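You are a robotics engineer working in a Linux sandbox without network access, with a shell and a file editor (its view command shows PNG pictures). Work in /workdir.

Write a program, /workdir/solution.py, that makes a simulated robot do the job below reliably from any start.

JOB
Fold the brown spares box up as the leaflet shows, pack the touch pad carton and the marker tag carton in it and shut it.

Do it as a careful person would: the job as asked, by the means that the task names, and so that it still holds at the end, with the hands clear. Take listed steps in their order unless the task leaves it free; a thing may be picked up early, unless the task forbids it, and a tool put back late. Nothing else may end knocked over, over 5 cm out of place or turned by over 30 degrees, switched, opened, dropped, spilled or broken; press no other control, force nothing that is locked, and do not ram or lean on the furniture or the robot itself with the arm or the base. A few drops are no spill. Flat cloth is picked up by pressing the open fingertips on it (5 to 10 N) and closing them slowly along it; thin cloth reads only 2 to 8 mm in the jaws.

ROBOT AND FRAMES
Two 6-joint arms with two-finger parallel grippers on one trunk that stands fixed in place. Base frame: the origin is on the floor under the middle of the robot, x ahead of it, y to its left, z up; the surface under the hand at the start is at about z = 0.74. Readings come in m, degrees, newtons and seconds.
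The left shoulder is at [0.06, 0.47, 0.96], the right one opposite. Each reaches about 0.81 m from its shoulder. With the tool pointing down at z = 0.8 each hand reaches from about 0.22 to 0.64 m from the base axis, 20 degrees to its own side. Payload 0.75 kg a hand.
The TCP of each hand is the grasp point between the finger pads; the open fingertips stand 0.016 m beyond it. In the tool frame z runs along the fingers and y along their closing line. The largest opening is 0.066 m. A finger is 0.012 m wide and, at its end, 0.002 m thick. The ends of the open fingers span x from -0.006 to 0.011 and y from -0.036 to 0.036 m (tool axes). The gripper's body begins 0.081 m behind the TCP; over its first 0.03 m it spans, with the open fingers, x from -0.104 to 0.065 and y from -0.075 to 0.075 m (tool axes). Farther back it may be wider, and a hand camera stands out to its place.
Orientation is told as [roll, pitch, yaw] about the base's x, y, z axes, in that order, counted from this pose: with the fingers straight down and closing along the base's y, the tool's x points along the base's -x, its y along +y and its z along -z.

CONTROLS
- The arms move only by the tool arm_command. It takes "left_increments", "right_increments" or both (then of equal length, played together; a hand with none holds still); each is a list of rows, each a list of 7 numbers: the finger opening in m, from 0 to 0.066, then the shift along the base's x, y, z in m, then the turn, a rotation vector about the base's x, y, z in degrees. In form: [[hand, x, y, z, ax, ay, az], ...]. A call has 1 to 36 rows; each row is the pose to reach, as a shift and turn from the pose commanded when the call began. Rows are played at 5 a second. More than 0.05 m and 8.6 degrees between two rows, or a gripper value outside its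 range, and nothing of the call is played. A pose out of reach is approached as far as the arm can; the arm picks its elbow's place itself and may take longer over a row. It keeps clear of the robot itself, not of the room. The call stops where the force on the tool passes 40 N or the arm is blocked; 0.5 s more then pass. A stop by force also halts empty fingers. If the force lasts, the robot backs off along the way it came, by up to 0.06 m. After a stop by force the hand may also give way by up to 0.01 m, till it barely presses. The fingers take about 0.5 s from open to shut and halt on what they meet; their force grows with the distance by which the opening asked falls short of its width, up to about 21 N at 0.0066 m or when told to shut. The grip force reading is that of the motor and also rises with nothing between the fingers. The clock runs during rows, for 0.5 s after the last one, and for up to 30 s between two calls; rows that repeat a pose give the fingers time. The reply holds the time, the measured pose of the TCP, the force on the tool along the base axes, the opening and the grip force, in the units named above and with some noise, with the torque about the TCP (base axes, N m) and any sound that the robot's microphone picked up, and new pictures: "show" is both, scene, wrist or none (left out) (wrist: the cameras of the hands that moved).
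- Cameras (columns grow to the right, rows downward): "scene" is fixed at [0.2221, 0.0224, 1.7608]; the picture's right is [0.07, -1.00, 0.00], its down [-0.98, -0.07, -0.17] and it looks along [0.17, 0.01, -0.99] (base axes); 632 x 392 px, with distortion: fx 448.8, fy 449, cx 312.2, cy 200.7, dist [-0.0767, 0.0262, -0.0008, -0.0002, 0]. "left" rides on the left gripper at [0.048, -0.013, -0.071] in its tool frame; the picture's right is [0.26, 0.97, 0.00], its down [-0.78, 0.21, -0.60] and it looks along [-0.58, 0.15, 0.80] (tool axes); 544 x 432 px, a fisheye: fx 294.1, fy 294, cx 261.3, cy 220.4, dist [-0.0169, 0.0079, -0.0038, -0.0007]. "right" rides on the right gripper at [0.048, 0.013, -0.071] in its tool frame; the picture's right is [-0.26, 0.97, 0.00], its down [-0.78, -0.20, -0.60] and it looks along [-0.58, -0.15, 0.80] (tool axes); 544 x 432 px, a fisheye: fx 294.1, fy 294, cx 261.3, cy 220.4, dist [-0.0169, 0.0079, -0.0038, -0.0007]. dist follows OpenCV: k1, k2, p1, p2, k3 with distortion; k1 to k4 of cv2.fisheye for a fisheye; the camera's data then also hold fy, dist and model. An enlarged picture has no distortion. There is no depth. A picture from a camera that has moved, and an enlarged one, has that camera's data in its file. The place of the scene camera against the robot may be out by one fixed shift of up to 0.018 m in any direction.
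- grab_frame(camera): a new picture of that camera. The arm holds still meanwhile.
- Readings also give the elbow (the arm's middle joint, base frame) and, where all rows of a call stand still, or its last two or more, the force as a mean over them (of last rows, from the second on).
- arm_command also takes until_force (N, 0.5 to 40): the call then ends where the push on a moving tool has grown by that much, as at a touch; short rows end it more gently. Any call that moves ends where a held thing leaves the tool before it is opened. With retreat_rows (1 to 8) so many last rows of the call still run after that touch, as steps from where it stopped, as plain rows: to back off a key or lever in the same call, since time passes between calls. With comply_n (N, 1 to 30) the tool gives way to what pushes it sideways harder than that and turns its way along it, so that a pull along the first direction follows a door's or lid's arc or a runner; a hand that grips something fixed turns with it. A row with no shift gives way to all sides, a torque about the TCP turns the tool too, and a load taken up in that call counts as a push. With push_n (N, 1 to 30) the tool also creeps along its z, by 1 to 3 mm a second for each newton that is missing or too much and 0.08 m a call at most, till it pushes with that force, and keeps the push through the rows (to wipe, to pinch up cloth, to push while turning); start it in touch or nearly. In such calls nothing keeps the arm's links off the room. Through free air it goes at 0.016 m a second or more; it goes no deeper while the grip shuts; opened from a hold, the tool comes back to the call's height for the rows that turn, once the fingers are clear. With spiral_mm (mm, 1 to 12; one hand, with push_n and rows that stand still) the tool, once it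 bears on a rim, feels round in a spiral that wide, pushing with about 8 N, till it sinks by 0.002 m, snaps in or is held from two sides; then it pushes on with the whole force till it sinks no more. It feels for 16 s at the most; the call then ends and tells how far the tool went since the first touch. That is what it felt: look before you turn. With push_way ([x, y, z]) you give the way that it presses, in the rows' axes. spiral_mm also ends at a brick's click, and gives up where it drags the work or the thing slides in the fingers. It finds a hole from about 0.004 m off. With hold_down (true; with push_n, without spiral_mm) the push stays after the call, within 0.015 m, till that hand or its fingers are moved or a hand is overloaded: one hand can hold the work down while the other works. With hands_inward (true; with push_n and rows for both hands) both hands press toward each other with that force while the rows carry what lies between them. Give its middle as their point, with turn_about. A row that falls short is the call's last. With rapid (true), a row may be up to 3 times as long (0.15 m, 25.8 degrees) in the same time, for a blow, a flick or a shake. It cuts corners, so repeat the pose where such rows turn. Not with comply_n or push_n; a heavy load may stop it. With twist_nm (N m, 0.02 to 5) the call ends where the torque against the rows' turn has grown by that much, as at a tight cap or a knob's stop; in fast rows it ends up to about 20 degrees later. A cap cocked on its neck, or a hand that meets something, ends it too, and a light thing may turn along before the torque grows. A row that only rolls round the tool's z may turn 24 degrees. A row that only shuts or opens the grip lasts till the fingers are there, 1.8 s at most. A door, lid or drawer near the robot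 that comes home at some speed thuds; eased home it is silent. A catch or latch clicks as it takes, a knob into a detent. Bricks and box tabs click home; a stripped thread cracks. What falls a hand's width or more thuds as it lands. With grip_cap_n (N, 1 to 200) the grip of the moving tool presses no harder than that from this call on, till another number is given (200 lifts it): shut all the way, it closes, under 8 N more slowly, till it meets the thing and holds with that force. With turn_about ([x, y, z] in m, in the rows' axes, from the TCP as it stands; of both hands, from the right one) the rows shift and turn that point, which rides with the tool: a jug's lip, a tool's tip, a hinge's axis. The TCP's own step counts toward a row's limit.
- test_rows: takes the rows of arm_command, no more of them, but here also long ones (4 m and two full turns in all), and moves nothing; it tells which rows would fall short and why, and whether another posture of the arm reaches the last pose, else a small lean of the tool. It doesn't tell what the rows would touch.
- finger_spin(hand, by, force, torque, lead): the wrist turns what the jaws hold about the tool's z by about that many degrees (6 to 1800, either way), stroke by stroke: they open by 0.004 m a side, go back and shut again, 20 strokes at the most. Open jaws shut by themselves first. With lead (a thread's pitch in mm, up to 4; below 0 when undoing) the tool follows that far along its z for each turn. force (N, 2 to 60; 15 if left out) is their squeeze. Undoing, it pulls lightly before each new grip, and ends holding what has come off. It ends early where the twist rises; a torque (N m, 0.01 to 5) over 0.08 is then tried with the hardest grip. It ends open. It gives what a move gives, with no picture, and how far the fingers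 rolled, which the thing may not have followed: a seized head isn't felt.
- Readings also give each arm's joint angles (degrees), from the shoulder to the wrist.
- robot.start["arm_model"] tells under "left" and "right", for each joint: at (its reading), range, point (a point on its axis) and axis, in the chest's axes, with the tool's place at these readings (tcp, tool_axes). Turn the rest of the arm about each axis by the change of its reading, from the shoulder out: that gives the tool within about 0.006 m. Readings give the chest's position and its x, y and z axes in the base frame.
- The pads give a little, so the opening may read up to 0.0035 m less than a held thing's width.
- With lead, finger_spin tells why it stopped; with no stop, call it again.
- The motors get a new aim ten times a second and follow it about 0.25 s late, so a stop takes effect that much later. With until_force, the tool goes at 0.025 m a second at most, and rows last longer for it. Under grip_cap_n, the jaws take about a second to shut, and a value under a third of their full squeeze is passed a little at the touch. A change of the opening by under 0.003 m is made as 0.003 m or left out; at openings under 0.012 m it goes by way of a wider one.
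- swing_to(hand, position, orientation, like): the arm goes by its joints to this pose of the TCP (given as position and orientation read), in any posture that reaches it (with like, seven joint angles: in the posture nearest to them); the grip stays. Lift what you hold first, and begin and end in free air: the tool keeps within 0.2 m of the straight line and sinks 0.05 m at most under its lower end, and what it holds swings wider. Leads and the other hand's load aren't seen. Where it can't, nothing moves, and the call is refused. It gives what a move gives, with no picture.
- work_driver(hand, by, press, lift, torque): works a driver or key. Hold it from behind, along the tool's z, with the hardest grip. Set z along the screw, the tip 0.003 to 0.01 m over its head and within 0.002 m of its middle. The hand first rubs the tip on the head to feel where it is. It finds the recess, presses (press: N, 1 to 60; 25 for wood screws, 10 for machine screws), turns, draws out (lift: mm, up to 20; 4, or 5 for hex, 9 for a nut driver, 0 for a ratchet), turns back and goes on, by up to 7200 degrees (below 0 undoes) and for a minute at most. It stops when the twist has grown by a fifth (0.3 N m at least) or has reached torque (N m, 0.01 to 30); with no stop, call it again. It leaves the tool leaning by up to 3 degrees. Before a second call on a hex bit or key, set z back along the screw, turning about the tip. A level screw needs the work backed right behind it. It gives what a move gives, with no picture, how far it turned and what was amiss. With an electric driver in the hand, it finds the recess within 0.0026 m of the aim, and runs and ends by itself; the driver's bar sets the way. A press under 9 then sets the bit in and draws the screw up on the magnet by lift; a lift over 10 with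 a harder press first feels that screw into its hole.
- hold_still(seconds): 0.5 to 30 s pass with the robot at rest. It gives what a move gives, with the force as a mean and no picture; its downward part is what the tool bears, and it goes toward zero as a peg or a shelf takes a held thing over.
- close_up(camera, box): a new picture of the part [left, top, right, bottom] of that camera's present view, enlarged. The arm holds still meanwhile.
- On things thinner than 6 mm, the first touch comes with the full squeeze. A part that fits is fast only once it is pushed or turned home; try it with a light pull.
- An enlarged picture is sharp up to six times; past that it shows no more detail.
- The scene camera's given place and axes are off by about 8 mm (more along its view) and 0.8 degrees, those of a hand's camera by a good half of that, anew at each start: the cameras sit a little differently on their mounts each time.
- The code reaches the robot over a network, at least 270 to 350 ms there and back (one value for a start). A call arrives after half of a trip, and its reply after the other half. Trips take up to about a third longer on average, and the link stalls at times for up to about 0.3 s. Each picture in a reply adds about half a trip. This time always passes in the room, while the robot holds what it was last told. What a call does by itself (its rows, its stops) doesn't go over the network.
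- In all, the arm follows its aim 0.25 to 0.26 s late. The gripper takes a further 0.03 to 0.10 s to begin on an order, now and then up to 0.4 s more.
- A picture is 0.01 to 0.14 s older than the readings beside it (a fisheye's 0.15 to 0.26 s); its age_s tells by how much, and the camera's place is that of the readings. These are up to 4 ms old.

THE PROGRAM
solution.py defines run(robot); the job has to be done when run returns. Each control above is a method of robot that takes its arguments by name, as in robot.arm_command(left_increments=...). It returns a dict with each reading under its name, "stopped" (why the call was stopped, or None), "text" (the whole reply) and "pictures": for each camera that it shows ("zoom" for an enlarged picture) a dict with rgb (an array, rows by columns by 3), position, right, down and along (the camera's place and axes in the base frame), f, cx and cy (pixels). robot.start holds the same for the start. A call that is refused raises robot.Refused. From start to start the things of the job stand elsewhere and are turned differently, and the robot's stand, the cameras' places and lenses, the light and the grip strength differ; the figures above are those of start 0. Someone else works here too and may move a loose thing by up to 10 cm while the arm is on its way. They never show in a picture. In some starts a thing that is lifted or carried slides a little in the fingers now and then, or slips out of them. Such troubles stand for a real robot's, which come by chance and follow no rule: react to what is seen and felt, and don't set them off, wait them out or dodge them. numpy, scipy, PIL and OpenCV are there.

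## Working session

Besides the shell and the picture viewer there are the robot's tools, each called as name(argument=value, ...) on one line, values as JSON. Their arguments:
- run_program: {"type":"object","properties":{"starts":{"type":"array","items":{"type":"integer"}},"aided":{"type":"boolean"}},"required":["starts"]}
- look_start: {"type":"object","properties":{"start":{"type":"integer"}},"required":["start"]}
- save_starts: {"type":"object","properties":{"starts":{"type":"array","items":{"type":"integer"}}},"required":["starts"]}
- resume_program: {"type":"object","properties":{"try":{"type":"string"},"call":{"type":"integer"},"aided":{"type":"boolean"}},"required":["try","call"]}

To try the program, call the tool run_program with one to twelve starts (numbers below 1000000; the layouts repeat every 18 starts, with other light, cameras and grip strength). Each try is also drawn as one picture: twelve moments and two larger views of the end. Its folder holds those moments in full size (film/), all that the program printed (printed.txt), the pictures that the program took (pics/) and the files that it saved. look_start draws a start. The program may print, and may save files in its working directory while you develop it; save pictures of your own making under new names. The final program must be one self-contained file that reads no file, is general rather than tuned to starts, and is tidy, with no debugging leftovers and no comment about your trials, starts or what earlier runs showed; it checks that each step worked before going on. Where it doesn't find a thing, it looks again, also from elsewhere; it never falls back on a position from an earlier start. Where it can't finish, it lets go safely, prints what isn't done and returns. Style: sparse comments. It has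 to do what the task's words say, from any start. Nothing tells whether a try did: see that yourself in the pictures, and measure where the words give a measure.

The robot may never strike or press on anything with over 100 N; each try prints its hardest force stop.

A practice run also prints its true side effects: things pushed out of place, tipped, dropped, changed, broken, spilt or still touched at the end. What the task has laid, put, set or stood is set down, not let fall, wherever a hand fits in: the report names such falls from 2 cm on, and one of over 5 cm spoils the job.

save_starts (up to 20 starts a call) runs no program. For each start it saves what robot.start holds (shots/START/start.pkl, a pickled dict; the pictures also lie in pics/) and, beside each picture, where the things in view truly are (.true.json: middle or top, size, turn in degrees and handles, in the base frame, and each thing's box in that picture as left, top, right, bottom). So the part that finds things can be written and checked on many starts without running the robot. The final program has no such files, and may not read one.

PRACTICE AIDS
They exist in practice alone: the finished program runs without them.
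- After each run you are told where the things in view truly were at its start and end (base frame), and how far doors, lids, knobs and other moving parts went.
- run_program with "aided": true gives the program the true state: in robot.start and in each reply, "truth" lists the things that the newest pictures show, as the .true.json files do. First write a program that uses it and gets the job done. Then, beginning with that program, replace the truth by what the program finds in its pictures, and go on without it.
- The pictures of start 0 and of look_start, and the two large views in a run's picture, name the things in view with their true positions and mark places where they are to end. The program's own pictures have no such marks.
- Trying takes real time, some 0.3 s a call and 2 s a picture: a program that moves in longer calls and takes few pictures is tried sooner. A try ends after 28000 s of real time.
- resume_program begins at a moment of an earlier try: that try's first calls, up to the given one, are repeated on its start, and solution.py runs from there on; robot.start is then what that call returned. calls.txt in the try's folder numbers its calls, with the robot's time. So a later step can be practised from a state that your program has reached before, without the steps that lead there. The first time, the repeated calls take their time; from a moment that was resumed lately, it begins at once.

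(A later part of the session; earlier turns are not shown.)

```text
truly, at the end (base frame, m): brown spares box middle [0.407, 0.026, 0.741], turned 1.0 degrees; brown spares box inside top [0.407, 0.027, 0.743], turned 1.0 degrees; brown spares box wall top middle [0.408, -0.063, 0.79], turned to 82.8 degrees (shut 90.0, open 0.0); brown spares box left front ear middle [0.351, -0.064, 0.766], turned to 89.6 degrees (shut 90.0, open 0.0); brown spares box front wall middle [0.408, -0.066, 0.766], turned to 89.4 degrees (shut 90.0, open 0.0); brown spares box lid flap middle [0.408, -0.055, 0.77], turned to 87.5 degrees (shut 90.0, open 0.0); brown spares box inner wall middle [0.408, -0.059, 0.767], turned to 96.3 degrees (shut 90.0, open 0.0); tennis ball middle [0.479, -0.414, 0.777], turned -64.0 degrees; brown spares box lid middle [0.407, 0.033, 0.79], turned to 92.2 degrees (shut 90.0, open 0.0); brown spares box left lid wing middle [0.325, 0.028, 0.771], turned to 91.3 degrees (shut 90.0, open 0.0); brown spares box left side middle [0.32, 0.024, 0.766], turned to 89.2 degrees (shut 90.0, open 0.0); small black dish middle [0.479, -0.414, 0.75], turned -64.0 degrees; brown spares box right lid wing middle [0.488, 0.031, 0.771], turned to 91.7 degrees (shut 90.0, open 0.0); brown spares box right side middle [0.493, 0.027, 0.766], turned to 89.2 degrees (shut 90.0, open 0.0); brown spares box back wall middle [0.405, 0.118, 0.766], turned to 87.8 degrees (shut 90.0, open 0.0)
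truly, parts that move: brown spares box left back ear turns from 90 (shut) to 0 (open) degrees: 0 at the start, -29.3 to 159.5 on the way, 90 at the end; brown spares box left side turns from 90 (shut) to 0 (open) degrees: 0 at the start, 0 to 147.1 on the way, 89.2 at the end; brown spares box back wall turns from 90 (shut) to 0 (open) degrees: -0 at the start, -2.3 to 90.6 on the way, 87.8 at the end; brown spares box left lid wing turns from 90 (shut) to 0 (open) degrees: 0 at the start, 0 to 153.1 on the way, 91.3 at the end; brown spares box lid turns from 90 (shut) to 0 (open) degrees: 0 at the start, -3 to 92.2 on the way, 92.2 at the end; brown spares box left front ear turns from 90 (shut) to 0 (open) degrees: -0 at the start, -29.4 to 154.7 on the way, 89.6 at the end; brown spares box front wall turns from 90 (shut) to 0 (open) degrees: -0 at the start, -0 to 90.6 on the way, 89.4 at the end; brown spares box right back ear turns from 90 (shut) to 0 (open) degrees: 0 at the start, -35.2 to 159.7 on the way, 90 at the end
The box is folded, packed and shut.

start 256: the program ran to its end; ended at 796 s after 189 calls; force stops 0; side effects: none; picture: runs/086_start256/film.png
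truly, at the start (base frame, m): brown spares box middle [0.466, -0.054, 0.741], turned 3.0 degrees; touch pad carton middle [0.294, -0.288, 0.749], turned -1.0 degrees; brown spares box inside top [0.466, -0.052, 0.743], turned 3.0 degrees; marker tag carton middle [0.435, -0.336, 0.749], turned -111.0 degrees; tennis ball middle [0.367, -0.452, 0.777], turned -96.0 degrees; small black dish middle [0.367, -0.452, 0.75], turned -96.0 degrees; brown spares box left back ear middle [0.351, 0.056, 0.741], turned to 0.0 degrees (shut 90.0, open 0.0); brown spares box left side middle [0.356, -0.059, 0.741], turned to 0.0 degrees (shut 90.0, open 0.0); brown spares box inner wall middle [0.474, -0.224, 0.741], turned to 0.0 degrees (shut 90.0, open 0.0); brown spares box left front ear middle [0.361, -0.176, 0.741], turned to -0.0 degrees (shut 90.0, open 0.0); brown spares box wall top middle [0.473, -0.197, 0.741], turned to -0.0 degrees (shut 90.0, open 0.0); brown spares box front wall middle [0.471, -0.169, 0.741], turned to -0.0 degrees (shut 90.0, open 0.0); brown spares box left lid wing middle [0.355, 0.171, 0.741], turned to 0.0 degrees (shut 90.0, open 0.0); brown spares box back wall middle [0.461, 0.062, 0.741], turned to -0.0 degrees (shut 90.0, open 0.0); brown spares box lid middle [0.456, 0.172, 0.741], turned to 0.0 degrees (shut 90.0, open 0.0); brown spares box right front ear middle [0.582, -0.166, 0.741], turned to -0.0 degrees (shut 90.0, open 0.0)
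truly, at the end (base frame, m): brown spares box middle [0.398, 0.031, 0.741], turned 0.0 degrees; brown spares box wall top middle [0.397, -0.057, 0.79], turned to 82.5 degrees (shut 90.0, open 0.0); brown spares box front wall middle [0.397, -0.06, 0.766], turned to 89.4 degrees (shut 90.0, open 0.0); brown spares box inner wall middle [0.397, -0.053, 0.767], turned to 96.6 degrees (shut 90.0, open 0.0); brown spares box lid flap middle [0.397, -0.049, 0.77], turned to 87.0 degrees (shut 90.0, open 0.0); tennis ball middle [0.367, -0.452, 0.777], turned -96.0 degrees; brown spares box lid middle [0.398, 0.039, 0.79], turned to 92.6 degrees (shut 90.0, open 0.0); brown spares box left lid wing middle [0.316, 0.036, 0.771], turned to 91.0 degrees (shut 90.0, open 0.0); brown spares box left side middle [0.311, 0.032, 0.766], turned to 89.6 degrees (shut 90.0, open 0.0); small black dish middle [0.367, -0.452, 0.75], turned -96.0 degrees; brown spares box right lid wing middle [0.48, 0.035, 0.771], turned to 91.1 degrees (shut 90.0, open 0.0); brown spares box right side middle [0.485, 0.031, 0.766], turned to 89.2 degrees (shut 90.0, open 0.0); brown spares box back wall middle [0.399, 0.124, 0.766], turned to 87.4 degrees (shut 90.0, open 0.0)
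truly, parts that move: brown spares box left back ear turns from 90 (shut) to 0 (open) degrees: 0 at the start, -30.9 to 157.3 on the way, 89.4 at the end; brown spares box left side turns from 90 (shut) to 0 (open) degrees: 0 at the start, 0 to 147.5 on the way, 89.6 at the end; brown spares box inner wall turns from 90 (shut) to 0 (open) degrees: 0 at the start, 0 to 109.8 on the way, 96.6 at the end; brown spares box left front ear turns from 90 (shut) to 0 (open) degrees: -0 at the start, -31 to 155.5 on the way, 89.6 at the end; brown spares box wall top turns from 90 (shut) to 0 (open) degrees: -0 at the start, -0 to 97.5 on the way, 82.5 at the end; brown spares box front wall turns from 90 (shut) to 0 (open) degrees: -0 at the start, -0 to 90.6 on the way, 89.4 at the end; brown spares box left lid wing turns from 90 (shut) to 0 (open) degrees: 0 at the start, 0 to 153.1 on the way, 91 at the end; brown spares box back wall turns from 90 (shut) to 0 (open) degrees: -0 at the start, -2.3 to 90.6 on the way, 87.4 at the end
Looking again, since the touch pad carton is not squarely in the fingers.
The box is folded, packed and shut.

start 257: the program ran to its end; ended at 767 s after 184 calls; force stops 0; side effects: none; picture: runs/086_start257/film.png
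truly, at the start (base frame, m): brown spares box middle [0.474, -0.013, 0.741], turned 14.0 degrees; touch pad carton middle [0.345, -0.232, 0.749], turned -115.0 degrees; brown spares box inside top [0.473, -0.012, 0.743], turned 14.0 degrees; marker tag carton middle [0.57, -0.271, 0.749], turned -100.0 degrees; brown spares box left back ear middle [0.339, 0.072, 0.741], turned to 0.0 degrees (shut 90.0, open 0.0); brown spares box left side middle [0.366, -0.04, 0.741], turned to 0.0 degrees (shut 90.0, open 0.0); brown spares box back wall middle [0.446, 0.099, 0.741], turned to -0.0 degrees (shut 90.0, open 0.0); tennis ball middle [0.348, -0.36, 0.777], turned -57.0 degrees; brown spares box left lid wing middle [0.321, 0.185, 0.741], turned to 0.0 degrees (shut 90.0, open 0.0); brown spares box lid middle [0.42, 0.206, 0.741], turned to 0.0 degrees (shut 90.0, open 0.0); small black dish middle [0.348, -0.36, 0.75], turned -57.0 degrees; brown spares box left front ear middle [0.394, -0.154, 0.741], turned to -0.0 degrees (shut 90.0, open 0.0); brown spares box right back ear middle [0.554, 0.125, 0.741], turned to 0.0 degrees (shut 90.0, open 0.0); brown spares box front wall middle [0.501, -0.126, 0.741], turned to -0.0 degrees (shut 90.0, open 0.0); brown spares box right side middle [0.581, 0.013, 0.741], turned to 0.0 degrees (shut 90.0, open 0.0); brown spares box wall top middle [0.508, -0.152, 0.741], turned to -0.0 degrees (shut 90.0, open 0.0)
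truly, at the end (base frame, m): brown spares box middle [0.398, 0.047, 0.741], turned 2.0 degrees; tennis ball middle [0.348, -0.36, 0.777], turned -57.0 degrees; brown spares box wall top middle [0.401, -0.041, 0.79], turned to 81.2 degrees (shut 90.0, open 0.0); brown spares box front wall middle [0.401, -0.045, 0.766], turned to 89.5 degrees (shut 90.0, open 0.0); brown spares box lid flap middle [0.4, -0.033, 0.771], turned to 87.3 degrees (shut 90.0, open 0.0); brown spares box inner wall middle [0.4, -0.038, 0.767], turned to 97.9 degrees (shut 90.0, open 0.0); small black dish middle [0.348, -0.36, 0.75], turned -57.0 degrees; brown spares box lid middle [0.398, 0.054, 0.79], turned to 92.3 degrees (shut 90.0, open 0.0); brown spares box left lid wing middle [0.316, 0.049, 0.771], turned to 90.4 degrees (shut 90.0, open 0.0); brown spares box left side middle [0.311, 0.045, 0.766], turned to 89.2 degrees (shut 90.0, open 0.0); brown spares box right lid wing middle [0.48, 0.053, 0.771], turned to 90.9 degrees (shut 90.0, open 0.0); brown spares box right side middle [0.485, 0.05, 0.766], turned to 89.2 degrees (shut 90.0, open 0.0); brown spares box back wall middle [0.396, 0.14, 0.766], turned to 87.4 degrees (shut 90.0, open 0.0)
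truly, parts that move: brown spares box left back ear turns from 90 (shut) to 0 (open) degrees: 0 at the start, -43.8 to 159.5 on the way, 89.9 at the end; brown spares box left side turns from 90 (shut) to 0 (open) degrees: 0 at the start, 0 to 150.7 on the way, 89.2 at the end; brown spares box back wall turns from 90 (shut) to 0 (open) degrees: -0 at the start, -2.3 to 90.6 on the way, 87.4 at the end; brown spares box left lid wing turns from 90 (shut) to 0 (open) degrees: 0 at the start, 0 to 151.7 on the way, 90.4 at the end; brown spares box lid turns from 90 (shut) to 0 (open) degrees: 0 at the start, -8.3 to 92.3 on the way, 92.3 at the end; brown spares box left front ear turns from 90 (shut) to 0 (open) degrees: -0 at the start, -43.8 to 155.6 on the way, 89.6 at the end; brown spares box right back ear turns from 90 (shut) to 0 (open) degrees: 0 at the start, -30.6 to 157.1 on the way, 89.9 at the end; brown spares box front wall turns from 90 (shut) to 0 (open) degrees: -0 at the start, -0 to 90.6 on the way, 89.5 at the end
The box is folded, packed and shut.

start 264: the program ran to its end; ended at 756 s after 180 calls; force stops 0; side effects: none; picture: runs/086_start264/film.png
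truly, at the start (base frame, m): brown spares box middle [0.441, 0.029, 0.741], turned 6.0 degrees; touch pad carton middle [0.341, -0.258, 0.749], turned 114.0 degrees; brown spares box inside top [0.44, 0.03, 0.743], turned 6.0 degrees; marker tag carton middle [0.575, -0.222, 0.749], turned 92.0 degrees; tennis ball middle [0.499, -0.361, 0.777], turned -78.0 degrees; small black dish middle [0.499, -0.361, 0.75], turned -78.0 degrees; brown spares box left back ear middle [0.318, 0.131, 0.741], turned to 0.0 degrees (shut 90.0, open 0.0); brown spares box left side middle [0.331, 0.016, 0.741], turned to 0.0 degrees (shut 90.0, open 0.0); brown spares box inner wall middle [0.46, -0.14, 0.741], turned to 0.0 degrees (shut 90.0, open 0.0); brown spares box back wall middle [0.428, 0.144, 0.741], turned to -0.0 degrees (shut 90.0, open 0.0); brown spares box wall top middle [0.457, -0.114, 0.741], turned to -0.0 degrees (shut 90.0, open 0.0); brown spares box left lid wing middle [0.315, 0.245, 0.741], turned to 0.0 degrees (shut 90.0, open 0.0); brown spares box front wall middle [0.454, -0.086, 0.741], turned to -0.0 degrees (shut 90.0, open 0.0); brown spares box left front ear middle [0.344, -0.1, 0.741], turned to -0.0 degrees (shut 90.0, open 0.0); brown spares box lid middle [0.415, 0.253, 0.741], turned to 0.0 degrees (shut 90.0, open 0.0); brown spares box right back ear middle [0.538, 0.155, 0.741], turned to 0.0 degrees (shut 90.0, open 0.0)
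truly, at the end (base frame, m): brown spares box middle [0.399, 0.033, 0.741], turned 1.0 degrees; brown spares box wall top middle [0.4, -0.055, 0.79], turned to 82.2 degrees (shut 90.0, open 0.0); brown spares box front wall middle [0.4, -0.059, 0.766], turned to 89.5 degrees (shut 90.0, open 0.0); brown spares box inner wall middle [0.4, -0.052, 0.767], turned to 96.8 degrees (shut 90.0, open 0.0); brown spares box lid flap middle [0.4, -0.047, 0.77], turned to 87.0 degrees (shut 90.0, open 0.0); tennis ball middle [0.499, -0.361, 0.777], turned -78.0 degrees; small black dish middle [0.499, -0.361, 0.75], turned -78.0 degrees; brown spares box lid middle [0.399, 0.04, 0.789], turned to 92.6 degrees (shut 90.0, open 0.0); brown spares box left lid wing middle [0.317, 0.036, 0.771], turned to 90.5 degrees (shut 90.0, open 0.0); brown spares box left side middle [0.312, 0.032, 0.766], turned to 89.2 degrees (shut 90.0, open 0.0); brown spares box right lid wing middle [0.48, 0.038, 0.771], turned to 91.8 degrees (shut 90.0, open 0.0); brown spares box right side middle [0.485, 0.034, 0.766], turned to 89.2 degrees (shut 90.0, open 0.0); brown spares box back wall middle [0.398, 0.126, 0.766], turned to 87.4 degrees (shut 90.0, open 0.0)
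truly, parts that move: brown spares box left back ear turns from 90 (shut) to 0 (open) degrees: 0 at the start, -63.4 to 158.5 on the way, 89.4 at the end; brown spares box left side turns from 90 (shut) to 0 (open) degrees: 0 at the start, 0 to 156.3 on the way, 89.2 at the end; brown spares box inner wall turns from 90 (shut) to 0 (open) degrees: 0 at the start, 0 to 112 on the way, 96.8 at the end; brown spares box back wall turns from 90 (shut) to 0 (open) degrees: -0 at the start, -2.3 to 90.6 on the way, 87.4 at the end; brown spares box wall top turns from 90 (shut) to 0 (open) degrees: -0 at the start, -0 to 97.7 on the way, 82.2 at the end; brown spares box left lid wing turns from 90 (shut) to 0 (open) degrees: 0 at the start, 0 to 151.8 on the way, 90.5 at the end; brown spares box front wall turns from 90 (shut) to 0 (open) degrees: -0 at the start, -0 to 90.6 on the way, 89.5 at the end; brown spares box left front ear turns from 90 (shut) to 0 (open) degrees: -0 at the start, -63.5 to 151.6 on the way, 89.6 at the end
The box is folded, packed and shut.

start 266: the program ran to its end; ended at 852 s after 199 calls; force stops 0; side effects: none; picture: runs/086_start266/film.png
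truly, at the start (base frame, m): brown spares box middle [0.397, 0.082, 0.741], turned 64.0 degrees; touch pad carton middle [0.555, -0.218, 0.749], turned 45.0 degrees; brown spares box inside top [0.396, 0.083, 0.743], turned 64.0 degrees; marker tag carton middle [0.589, -0.059, 0.749], turned -31.0 degrees; brown spares box left side middle [0.348, -0.017, 0.741], turned to 0.0 degrees (shut 90.0, open 0.0); brown spares box back wall middle [0.294, 0.134, 0.741], turned to -0.0 degrees (shut 90.0, open 0.0); brown spares box left front ear middle [0.453, -0.069, 0.741], turned to -0.0 degrees (shut 90.0, open 0.0); brown spares box right back ear middle [0.343, 0.232, 0.741], turned to 0.0 degrees (shut 90.0, open 0.0); brown spares box right side middle [0.447, 0.181, 0.741], turned to 0.0 degrees (shut 90.0, open 0.0); brown spares box left back ear middle [0.245, 0.034, 0.741], turned to 0.0 degrees (shut 90.0, open 0.0); brown spares box lid middle [0.195, 0.183, 0.741], turned to 0.0 degrees (shut 90.0, open 0.0); brown spares box right lid wing middle [0.237, 0.274, 0.741], turned to 0.0 degrees (shut 90.0, open 0.0); brown spares box left lid wing middle [0.147, 0.094, 0.741], turned to 0.0 degrees (shut 90.0, open 0.0); brown spares box front wall middle [0.501, 0.03, 0.741], turned to -0.0 degrees (shut 90.0, open 0.0); brown spares box wall top middle [0.525, 0.018, 0.741], turned to -0.0 degrees (shut 90.0, open 0.0); brown spares box right front ear middle [0.552, 0.129, 0.741], turned to -0.0 degrees (shut 90.0, open 0.0)
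truly, at the end (base frame, m): brown spares box middle [0.405, 0.031, 0.741], turned 0.0 degrees; brown spares box inside top [0.405, 0.033, 0.743], turned 0.0 degrees; brown spares box wall top middle [0.404, -0.057, 0.79], turned to 84.2 degrees (shut 90.0, open 0.0); brown spares box front wall middle [0.404, -0.061, 0.766], turned to 89.5 degrees (shut 90.0, open 0.0); brown spares box lid flap middle [0.404, -0.049, 0.77], turned to 85.8 degrees (shut 90.0, open 0.0); brown spares box inner wall middle [0.404, -0.054, 0.767], turned to 96.3 degrees (shut 90.0, open 0.0); brown spares box lid middle [0.405, 0.038, 0.79], turned to 92.5 degrees (shut 90.0, open 0.0); brown spares box left lid wing middle [0.323, 0.036, 0.771], turned to 89.9 degrees (shut 90.0, open 0.0); brown spares box left side middle [0.318, 0.032, 0.766], turned to 89.7 degrees (shut 90.0, open 0.0); box leaflet middle [0.624, 0.387, 0.873], turned -56.0 degrees; brown spares box right lid wing middle [0.486, 0.034, 0.771], turned to 91.5 degrees (shut 90.0, open 0.0); brown spares box right side middle [0.491, 0.031, 0.766], turned to 89.2 degrees (shut 90.0, open 0.0); brown spares box back wall middle [0.405, 0.124, 0.766], turned to 87.4 degrees (shut 90.0, open 0.0)
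truly, parts that move: brown spares box left side turns from 90 (shut) to 0 (open) degrees: 0 at the start, 0 to 150.7 on the way, 89.7 at the end; brown spares box back wall turns from 90 (shut) to 0 (open) degrees: -0 at the start, -2.3 to 91 on the way, 87.4 at the end; brown spares box left front ear turns from 90 (shut) to 0 (open) degrees: -0 at the start, -44.1 to 154.8 on the way, 89.6 at the end; brown spares box right back ear turns from 90 (shut) to 0 (open) degrees: 0 at the start, -26.1 to 159 on the way, 89.6 at the end; brown spares box right side turns from 90 (shut) to 0 (open) degrees: 0 at the start, 0 to 145.7 on the way, 89.2 at the end; brown spares box left back ear turns from 90 (shut) to 0 (open) degrees: 0 at the start, -44 to 161 on the way, 89.5 at the end; brown spares box lid turns from 90 (shut) to 0 (open) degrees: 0 at the start, -8.1 to 92.5 on the way, 92.5 at the end; brown spares box right lid wing turns from 90 (shut) to 0 (open) degrees: 0 at the start, 0 to 153.7 on the way, 91.5 at the end
The box is folded, packed and shut.

start 284: the program ran to its end; ended at 854 s after 199 calls; force stops 0; side effects: none; picture: runs/086_start284/film.png
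truly, at the start (base frame, m): brown spares box middle [0.397, 0.082, 0.741], turned 64.0 degrees; touch pad carton middle [0.555, -0.218, 0.749], turned 45.0 degrees; brown spares box inside top [0.396, 0.083, 0.743], turned 64.0 degrees; marker tag carton middle [0.589, -0.059, 0.749], turned -31.0 degrees; brown spares box left side middle [0.348, -0.017, 0.741], turned to 0.0 degrees (shut 90.0, open 0.0); brown spares box left front ear middle [0.453, -0.069, 0.741], turned to -0.0 degrees (shut 90.0, open 0.0); brown spares box back wall middle [0.294, 0.134, 0.741], turned to -0.0 degrees (shut 90.0, open 0.0); brown spares box left back ear middle [0.245, 0.034, 0.741], turned to 0.0 degrees (shut 90.0, open 0.0); brown spares box lid middle [0.195, 0.183, 0.741], turned to 0.0 degrees (shut 90.0, open 0.0); brown spares box left lid wing middle [0.147, 0.094, 0.741], turned to 0.0 degrees (shut 90.0, open 0.0); brown spares box right back ear middle [0.343, 0.232, 0.741], turned to 0.0 degrees (shut 90.0, open 0.0); brown spares box right lid wing middle [0.237, 0.274, 0.741], turned to 0.0 degrees (shut 90.0, open 0.0); brown spares box front wall middle [0.501, 0.03, 0.741], turned to -0.0 degrees (shut 90.0, open 0.0); brown spares box right side middle [0.447, 0.181, 0.741], turned to 0.0 degrees (shut 90.0, open 0.0); brown spares box wall top middle [0.525, 0.018, 0.741], turned to -0.0 degrees (shut 90.0, open 0.0); brown spares box inner wall middle [0.55, 0.006, 0.741], turned to 0.0 degrees (shut 90.0, open 0.0)
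truly, at the end (base frame, m): brown spares box middle [0.399, 0.023, 0.741], turned 1.0 degrees; brown spares box inside top [0.399, 0.025, 0.743], turned 1.0 degrees; brown spares box wall top middle [0.401, -0.065, 0.79], turned to 82.1 degrees (shut 90.0, open 0.0); brown spares box front wall middle [0.401, -0.068, 0.766], turned to 89.4 degrees (shut 90.0, open 0.0); brown spares box inner wall middle [0.401, -0.061, 0.767], turned to 97.0 degrees (shut 90.0, open 0.0); brown spares box lid flap middle [0.401, -0.057, 0.77], turned to 87.0 degrees (shut 90.0, open 0.0); brown spares box lid middle [0.399, 0.03, 0.79], turned to 92.6 degrees (shut 90.0, open 0.0); brown spares box left lid wing middle [0.318, 0.026, 0.771], turned to 91.9 degrees (shut 90.0, open 0.0); brown spares box left side middle [0.312, 0.022, 0.766], turned to 89.2 degrees (shut 90.0, open 0.0); box leaflet middle [0.624, 0.387, 0.873], turned -56.0 degrees; brown spares box right lid wing middle [0.481, 0.029, 0.771], turned to 91.1 degrees (shut 90.0, open 0.0); brown spares box right side middle [0.486, 0.025, 0.766], turned to 89.2 degrees (shut 90.0, open 0.0); brown spares box back wall middle [0.397, 0.116, 0.766], turned to 87.4 degrees (shut 90.0, open 0.0)
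truly, parts that move: brown spares box left side turns from 90 (shut) to 0 (open) degrees: 0 at the start, 0 to 147.2 on the way, 89.2 at the end; brown spares box left front ear turns from 90 (shut) to 0 (open) degrees: -0 at the start, -29.7 to 154.4 on the way, 89.6 at the end; brown spares box back wall turns from 90 (shut) to 0 (open) degrees: -0 at the start, -2.4 to 90.6 on the way, 87.4 at the end; brown spares box left back ear turns from 90 (shut) to 0 (open) degrees: 0 at the start, -29.6 to 158 on the way, 89.4 at the end; brown spares box lid turns from 90 (shut) to 0 (open) degrees: 0 at the start, -3.8 to 92.6 on the way, 92.6 at the end; brown spares box left lid wing turns from 90 (shut) to 0 (open) degrees: 0 at the start, 0 to 154.5 on the way, 91.9 at the end; brown spares box right back ear turns from 90 (shut) to 0 (open) degrees: 0 at the start, -27.9 to 159.4 on the way, 89.4 at the end; brown spares box right lid wing turns from 90 (shut) to 0 (open) degrees: 0 at the start, 0 to 153.1 on the way, 91.1 at the end
The box is folded, packed and shut.

start 302: the program ran to its end; ended at 862 s after 199 calls; force stops 0; side effects: none; picture: runs/086_start302/film.png
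truly, at the start (base frame, m): brown spares box middle [0.397, 0.082, 0.741], turned 64.0 degrees; touch pad carton middle [0.555, -0.218, 0.749], turned 45.0 degrees; brown spares box inside top [0.396, 0.083, 0.743], turned 64.0 degrees; marker tag carton middle [0.589, -0.059, 0.749], turned -31.0 degrees; brown spares box right back ear middle [0.343, 0.232, 0.741], turned to 0.0 degrees (shut 90.0, open 0.0); brown spares box right side middle [0.447, 0.181, 0.741], turned to 0.0 degrees (shut 90.0, open 0.0); brown spares box back wall middle [0.294, 0.134, 0.741], turned to -0.0 degrees (shut 90.0, open 0.0); brown spares box left front ear middle [0.453, -0.069, 0.741], turned to -0.0 degrees (shut 90.0, open 0.0); brown spares box left side middle [0.348, -0.017, 0.741], turned to 0.0 degrees (shut 90.0, open 0.0); brown spares box right lid wing middle [0.237, 0.274, 0.741], turned to 0.0 degrees (shut 90.0, open 0.0); brown spares box lid middle [0.195, 0.183, 0.741], turned to 0.0 degrees (shut 90.0, open 0.0); brown spares box right front ear middle [0.552, 0.129, 0.741], turned to -0.0 degrees (shut 90.0, open 0.0); brown spares box front wall middle [0.501, 0.03, 0.741], turned to -0.0 degrees (shut 90.0, open 0.0); brown spares box left back ear middle [0.245, 0.034, 0.741], turned to 0.0 degrees (shut 90.0, open 0.0); brown spares box wall top middle [0.525, 0.018, 0.741], turned to -0.0 degrees (shut 90.0, open 0.0); brown spares box inner wall middle [0.55, 0.006, 0.741], turned to 0.0 degrees (shut 90.0, open 0.0)
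truly, at the end (base frame, m): brown spares box middle [0.401, 0.035, 0.741], turned 1.0 degrees; brown spares box wall top middle [0.402, -0.053, 0.79], turned to 81.6 degrees (shut 90.0, open 0.0); brown spares box front wall middle [0.402, -0.056, 0.766], turned to 89.5 degrees (shut 90.0, open 0.0); brown spares box lid flap middle [0.402, -0.045, 0.771], turned to 86.9 degrees (shut 90.0, open 0.0); brown spares box inner wall middle [0.402, -0.049, 0.767], turned to 97.8 degrees (shut 90.0, open 0.0); brown spares box lid middle [0.401, 0.043, 0.79], turned to 92.4 degrees (shut 90.0, open 0.0); brown spares box left lid wing middle [0.319, 0.038, 0.771], turned to 90.8 degrees (shut 90.0, open 0.0); brown spares box left side middle [0.314, 0.035, 0.766], turned to 89.4 degrees (shut 90.0, open 0.0); brown spares box right lid wing middle [0.482, 0.04, 0.771], turned to 91.0 degrees (shut 90.0, open 0.0); box leaflet middle [0.624, 0.387, 0.873], turned -56.0 degrees; brown spares box right side middle [0.488, 0.036, 0.766], turned to 89.2 degrees (shut 90.0, open 0.0); brown spares box back wall middle [0.4, 0.128, 0.766], turned to 87.4 degrees (shut 90.0, open 0.0)
truly, parts that move: brown spares box right back ear turns from 90 (shut) to 0 (open) degrees: 0 at the start, -26.3 to 158.9 on the way, 89.5 at the end; brown spares box right side turns from 90 (shut) to 0 (open) degrees: 0 at the start, 0 to 145.7 on the way, 89.2 at the end; brown spares box back wall turns from 90 (shut) to 0 (open) degrees: -0 at the start, -2.3 to 90.8 on the way, 87.4 at the end; brown spares box left front ear turns from 90 (shut) to 0 (open) degrees: -0 at the start, -53.8 to 153.2 on the way, 89.6 at the end; brown spares box left side turns from 90 (shut) to 0 (open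) degrees: 0 at the start, 0 to 153.4 on the way, 89.4 at the end; brown spares box right lid wing turns from 90 (shut) to 0 (open) degrees: 0 at the start, 0 to 153 on the way, 91 at the end; brown spares box lid turns from 90 (shut) to 0 (open) degrees: 0 at the start, -6.5 to 92.4 on the way, 92.4 at the end; brown spares box right front ear turns from 90 (shut) to 0 (open) degrees: -0 at the start, -26.3 to 157 on the way, 89.6 at the end
Looking again, since the touch pad carton is not squarely in the fingers.
The box is folded, packed and shut.
```

```bash
cd /workdir; rm -f v/a.png; cat > /tmp/s5.py <<'E'
import glob,sys
from PIL import Image,ImageDraw
runs=sorted(glob.glob('runs/086_start*'))
W,H=250,170
S=Image.new('RGB',(W*6,H*6))
for i,r in enumerate(runs):
    z=sorted(glob.glob(r+'/pics/*_zoom.png')); R=sorted(glob.glob(r+'/pics/*_right.png')); film=sorted(glob.glob(r+'/film/*.png'))
    for k,f in enumerate((R[-2],z[-3],film[-1])):
        im=Image.open(f).convert('RGB'); im.thumbnail((W,H)); ImageDraw.Draw(im).text((3,3),r[-3:],fill='yellow')
        S.paste(im,((i%2*3+k)*W,i//2*H))
S.save('v/a.png')
E
python /tmp/s5.py; cmp solution.py runs/086_start302/solution.py && echo "solution.py is the tested file"
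```

```text
solution.py is the tested file
```

View /workdir/v/a.png

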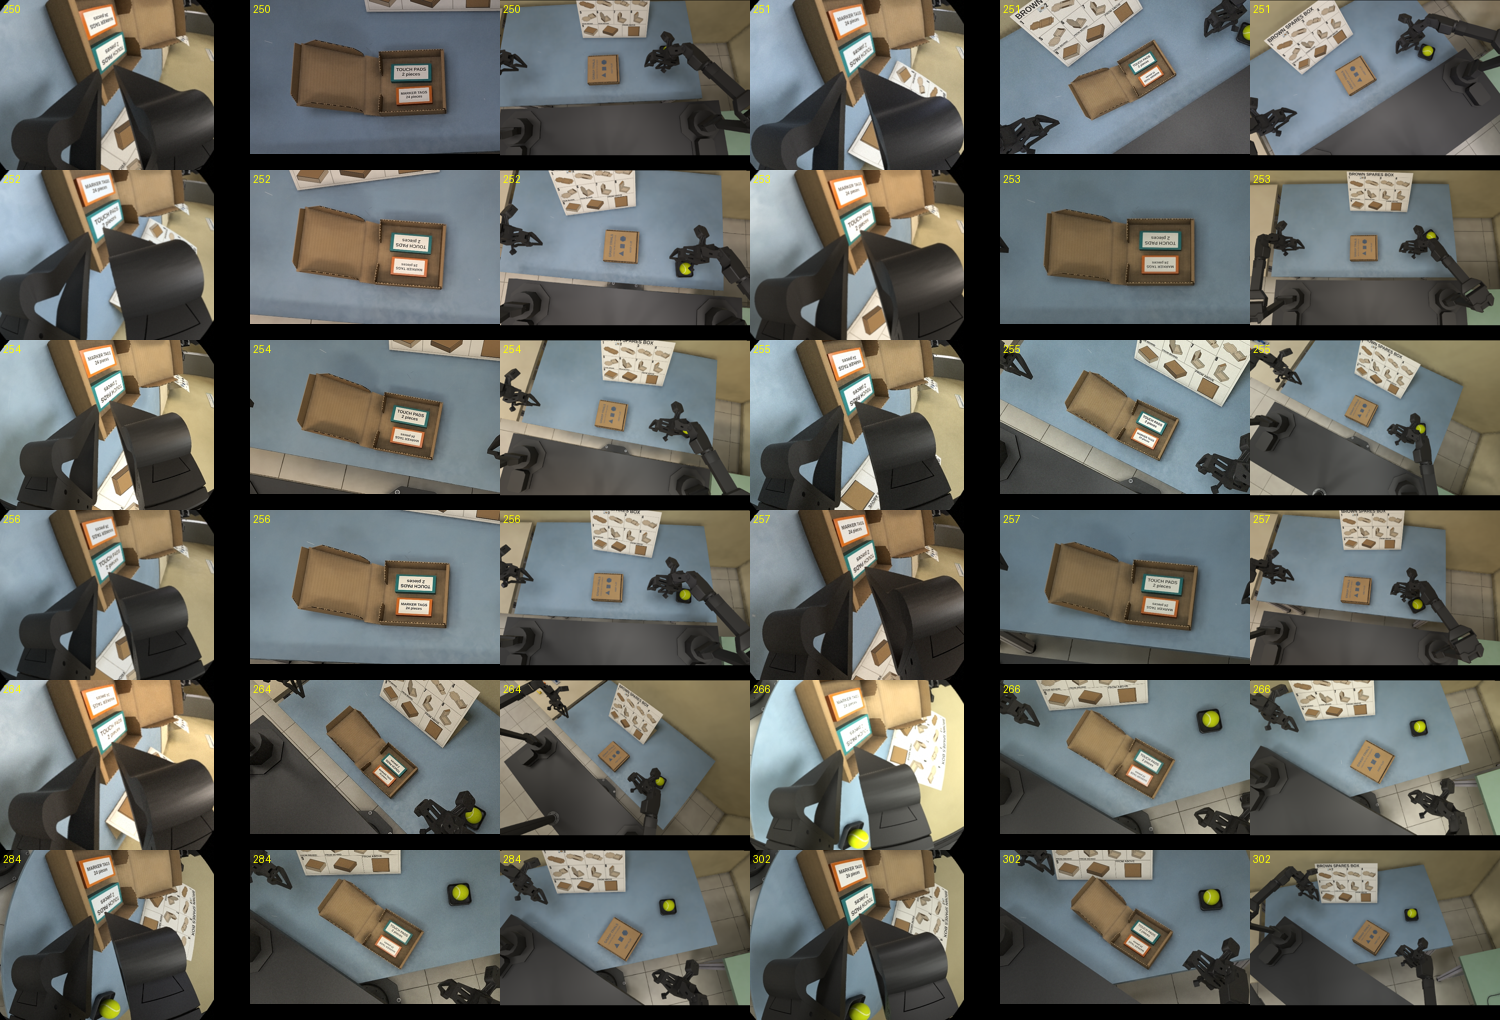

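View /workdir/runs/086_start302/film.png

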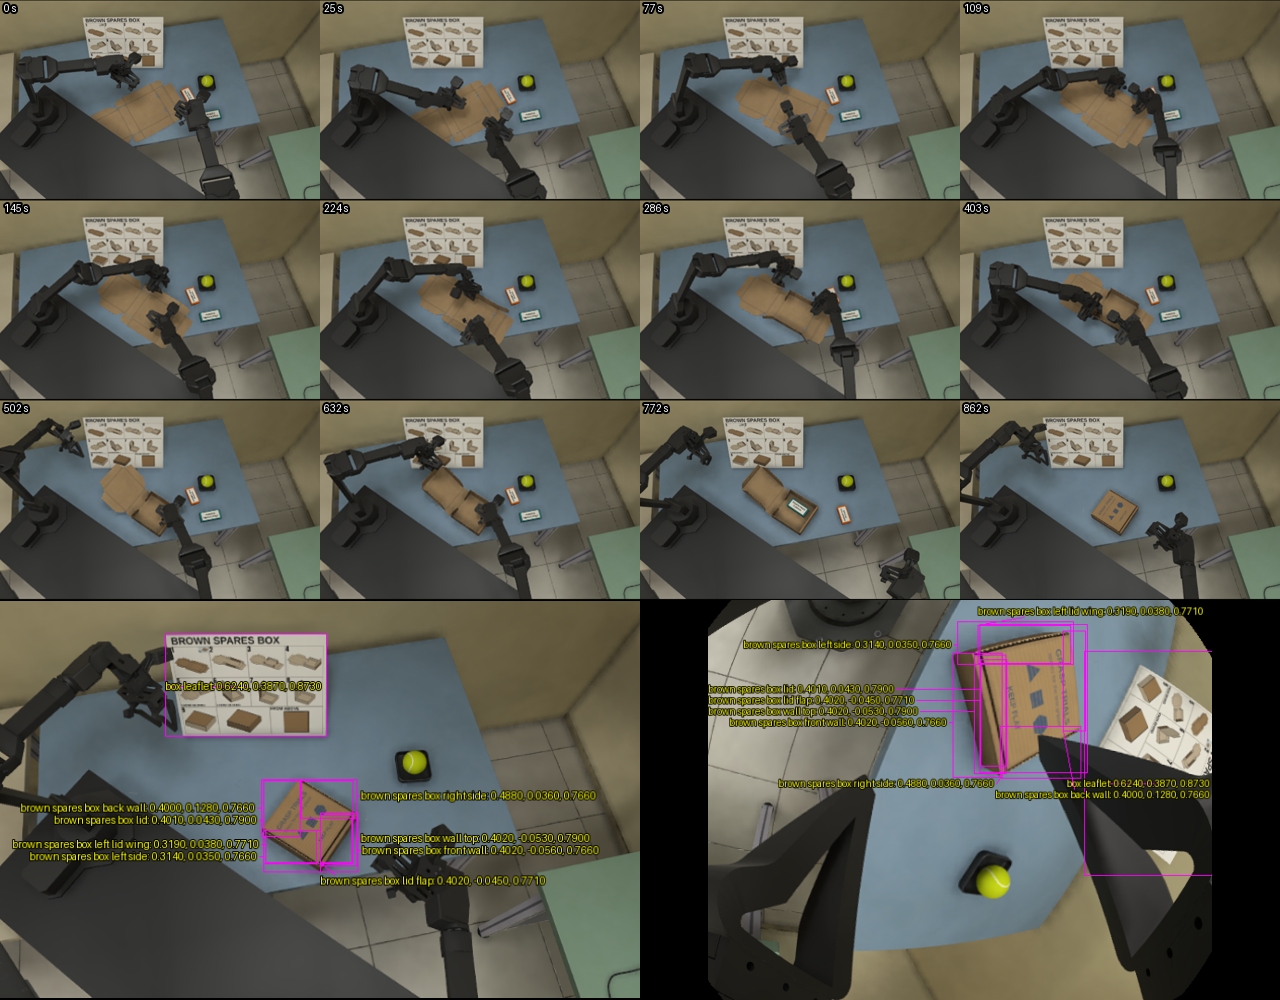

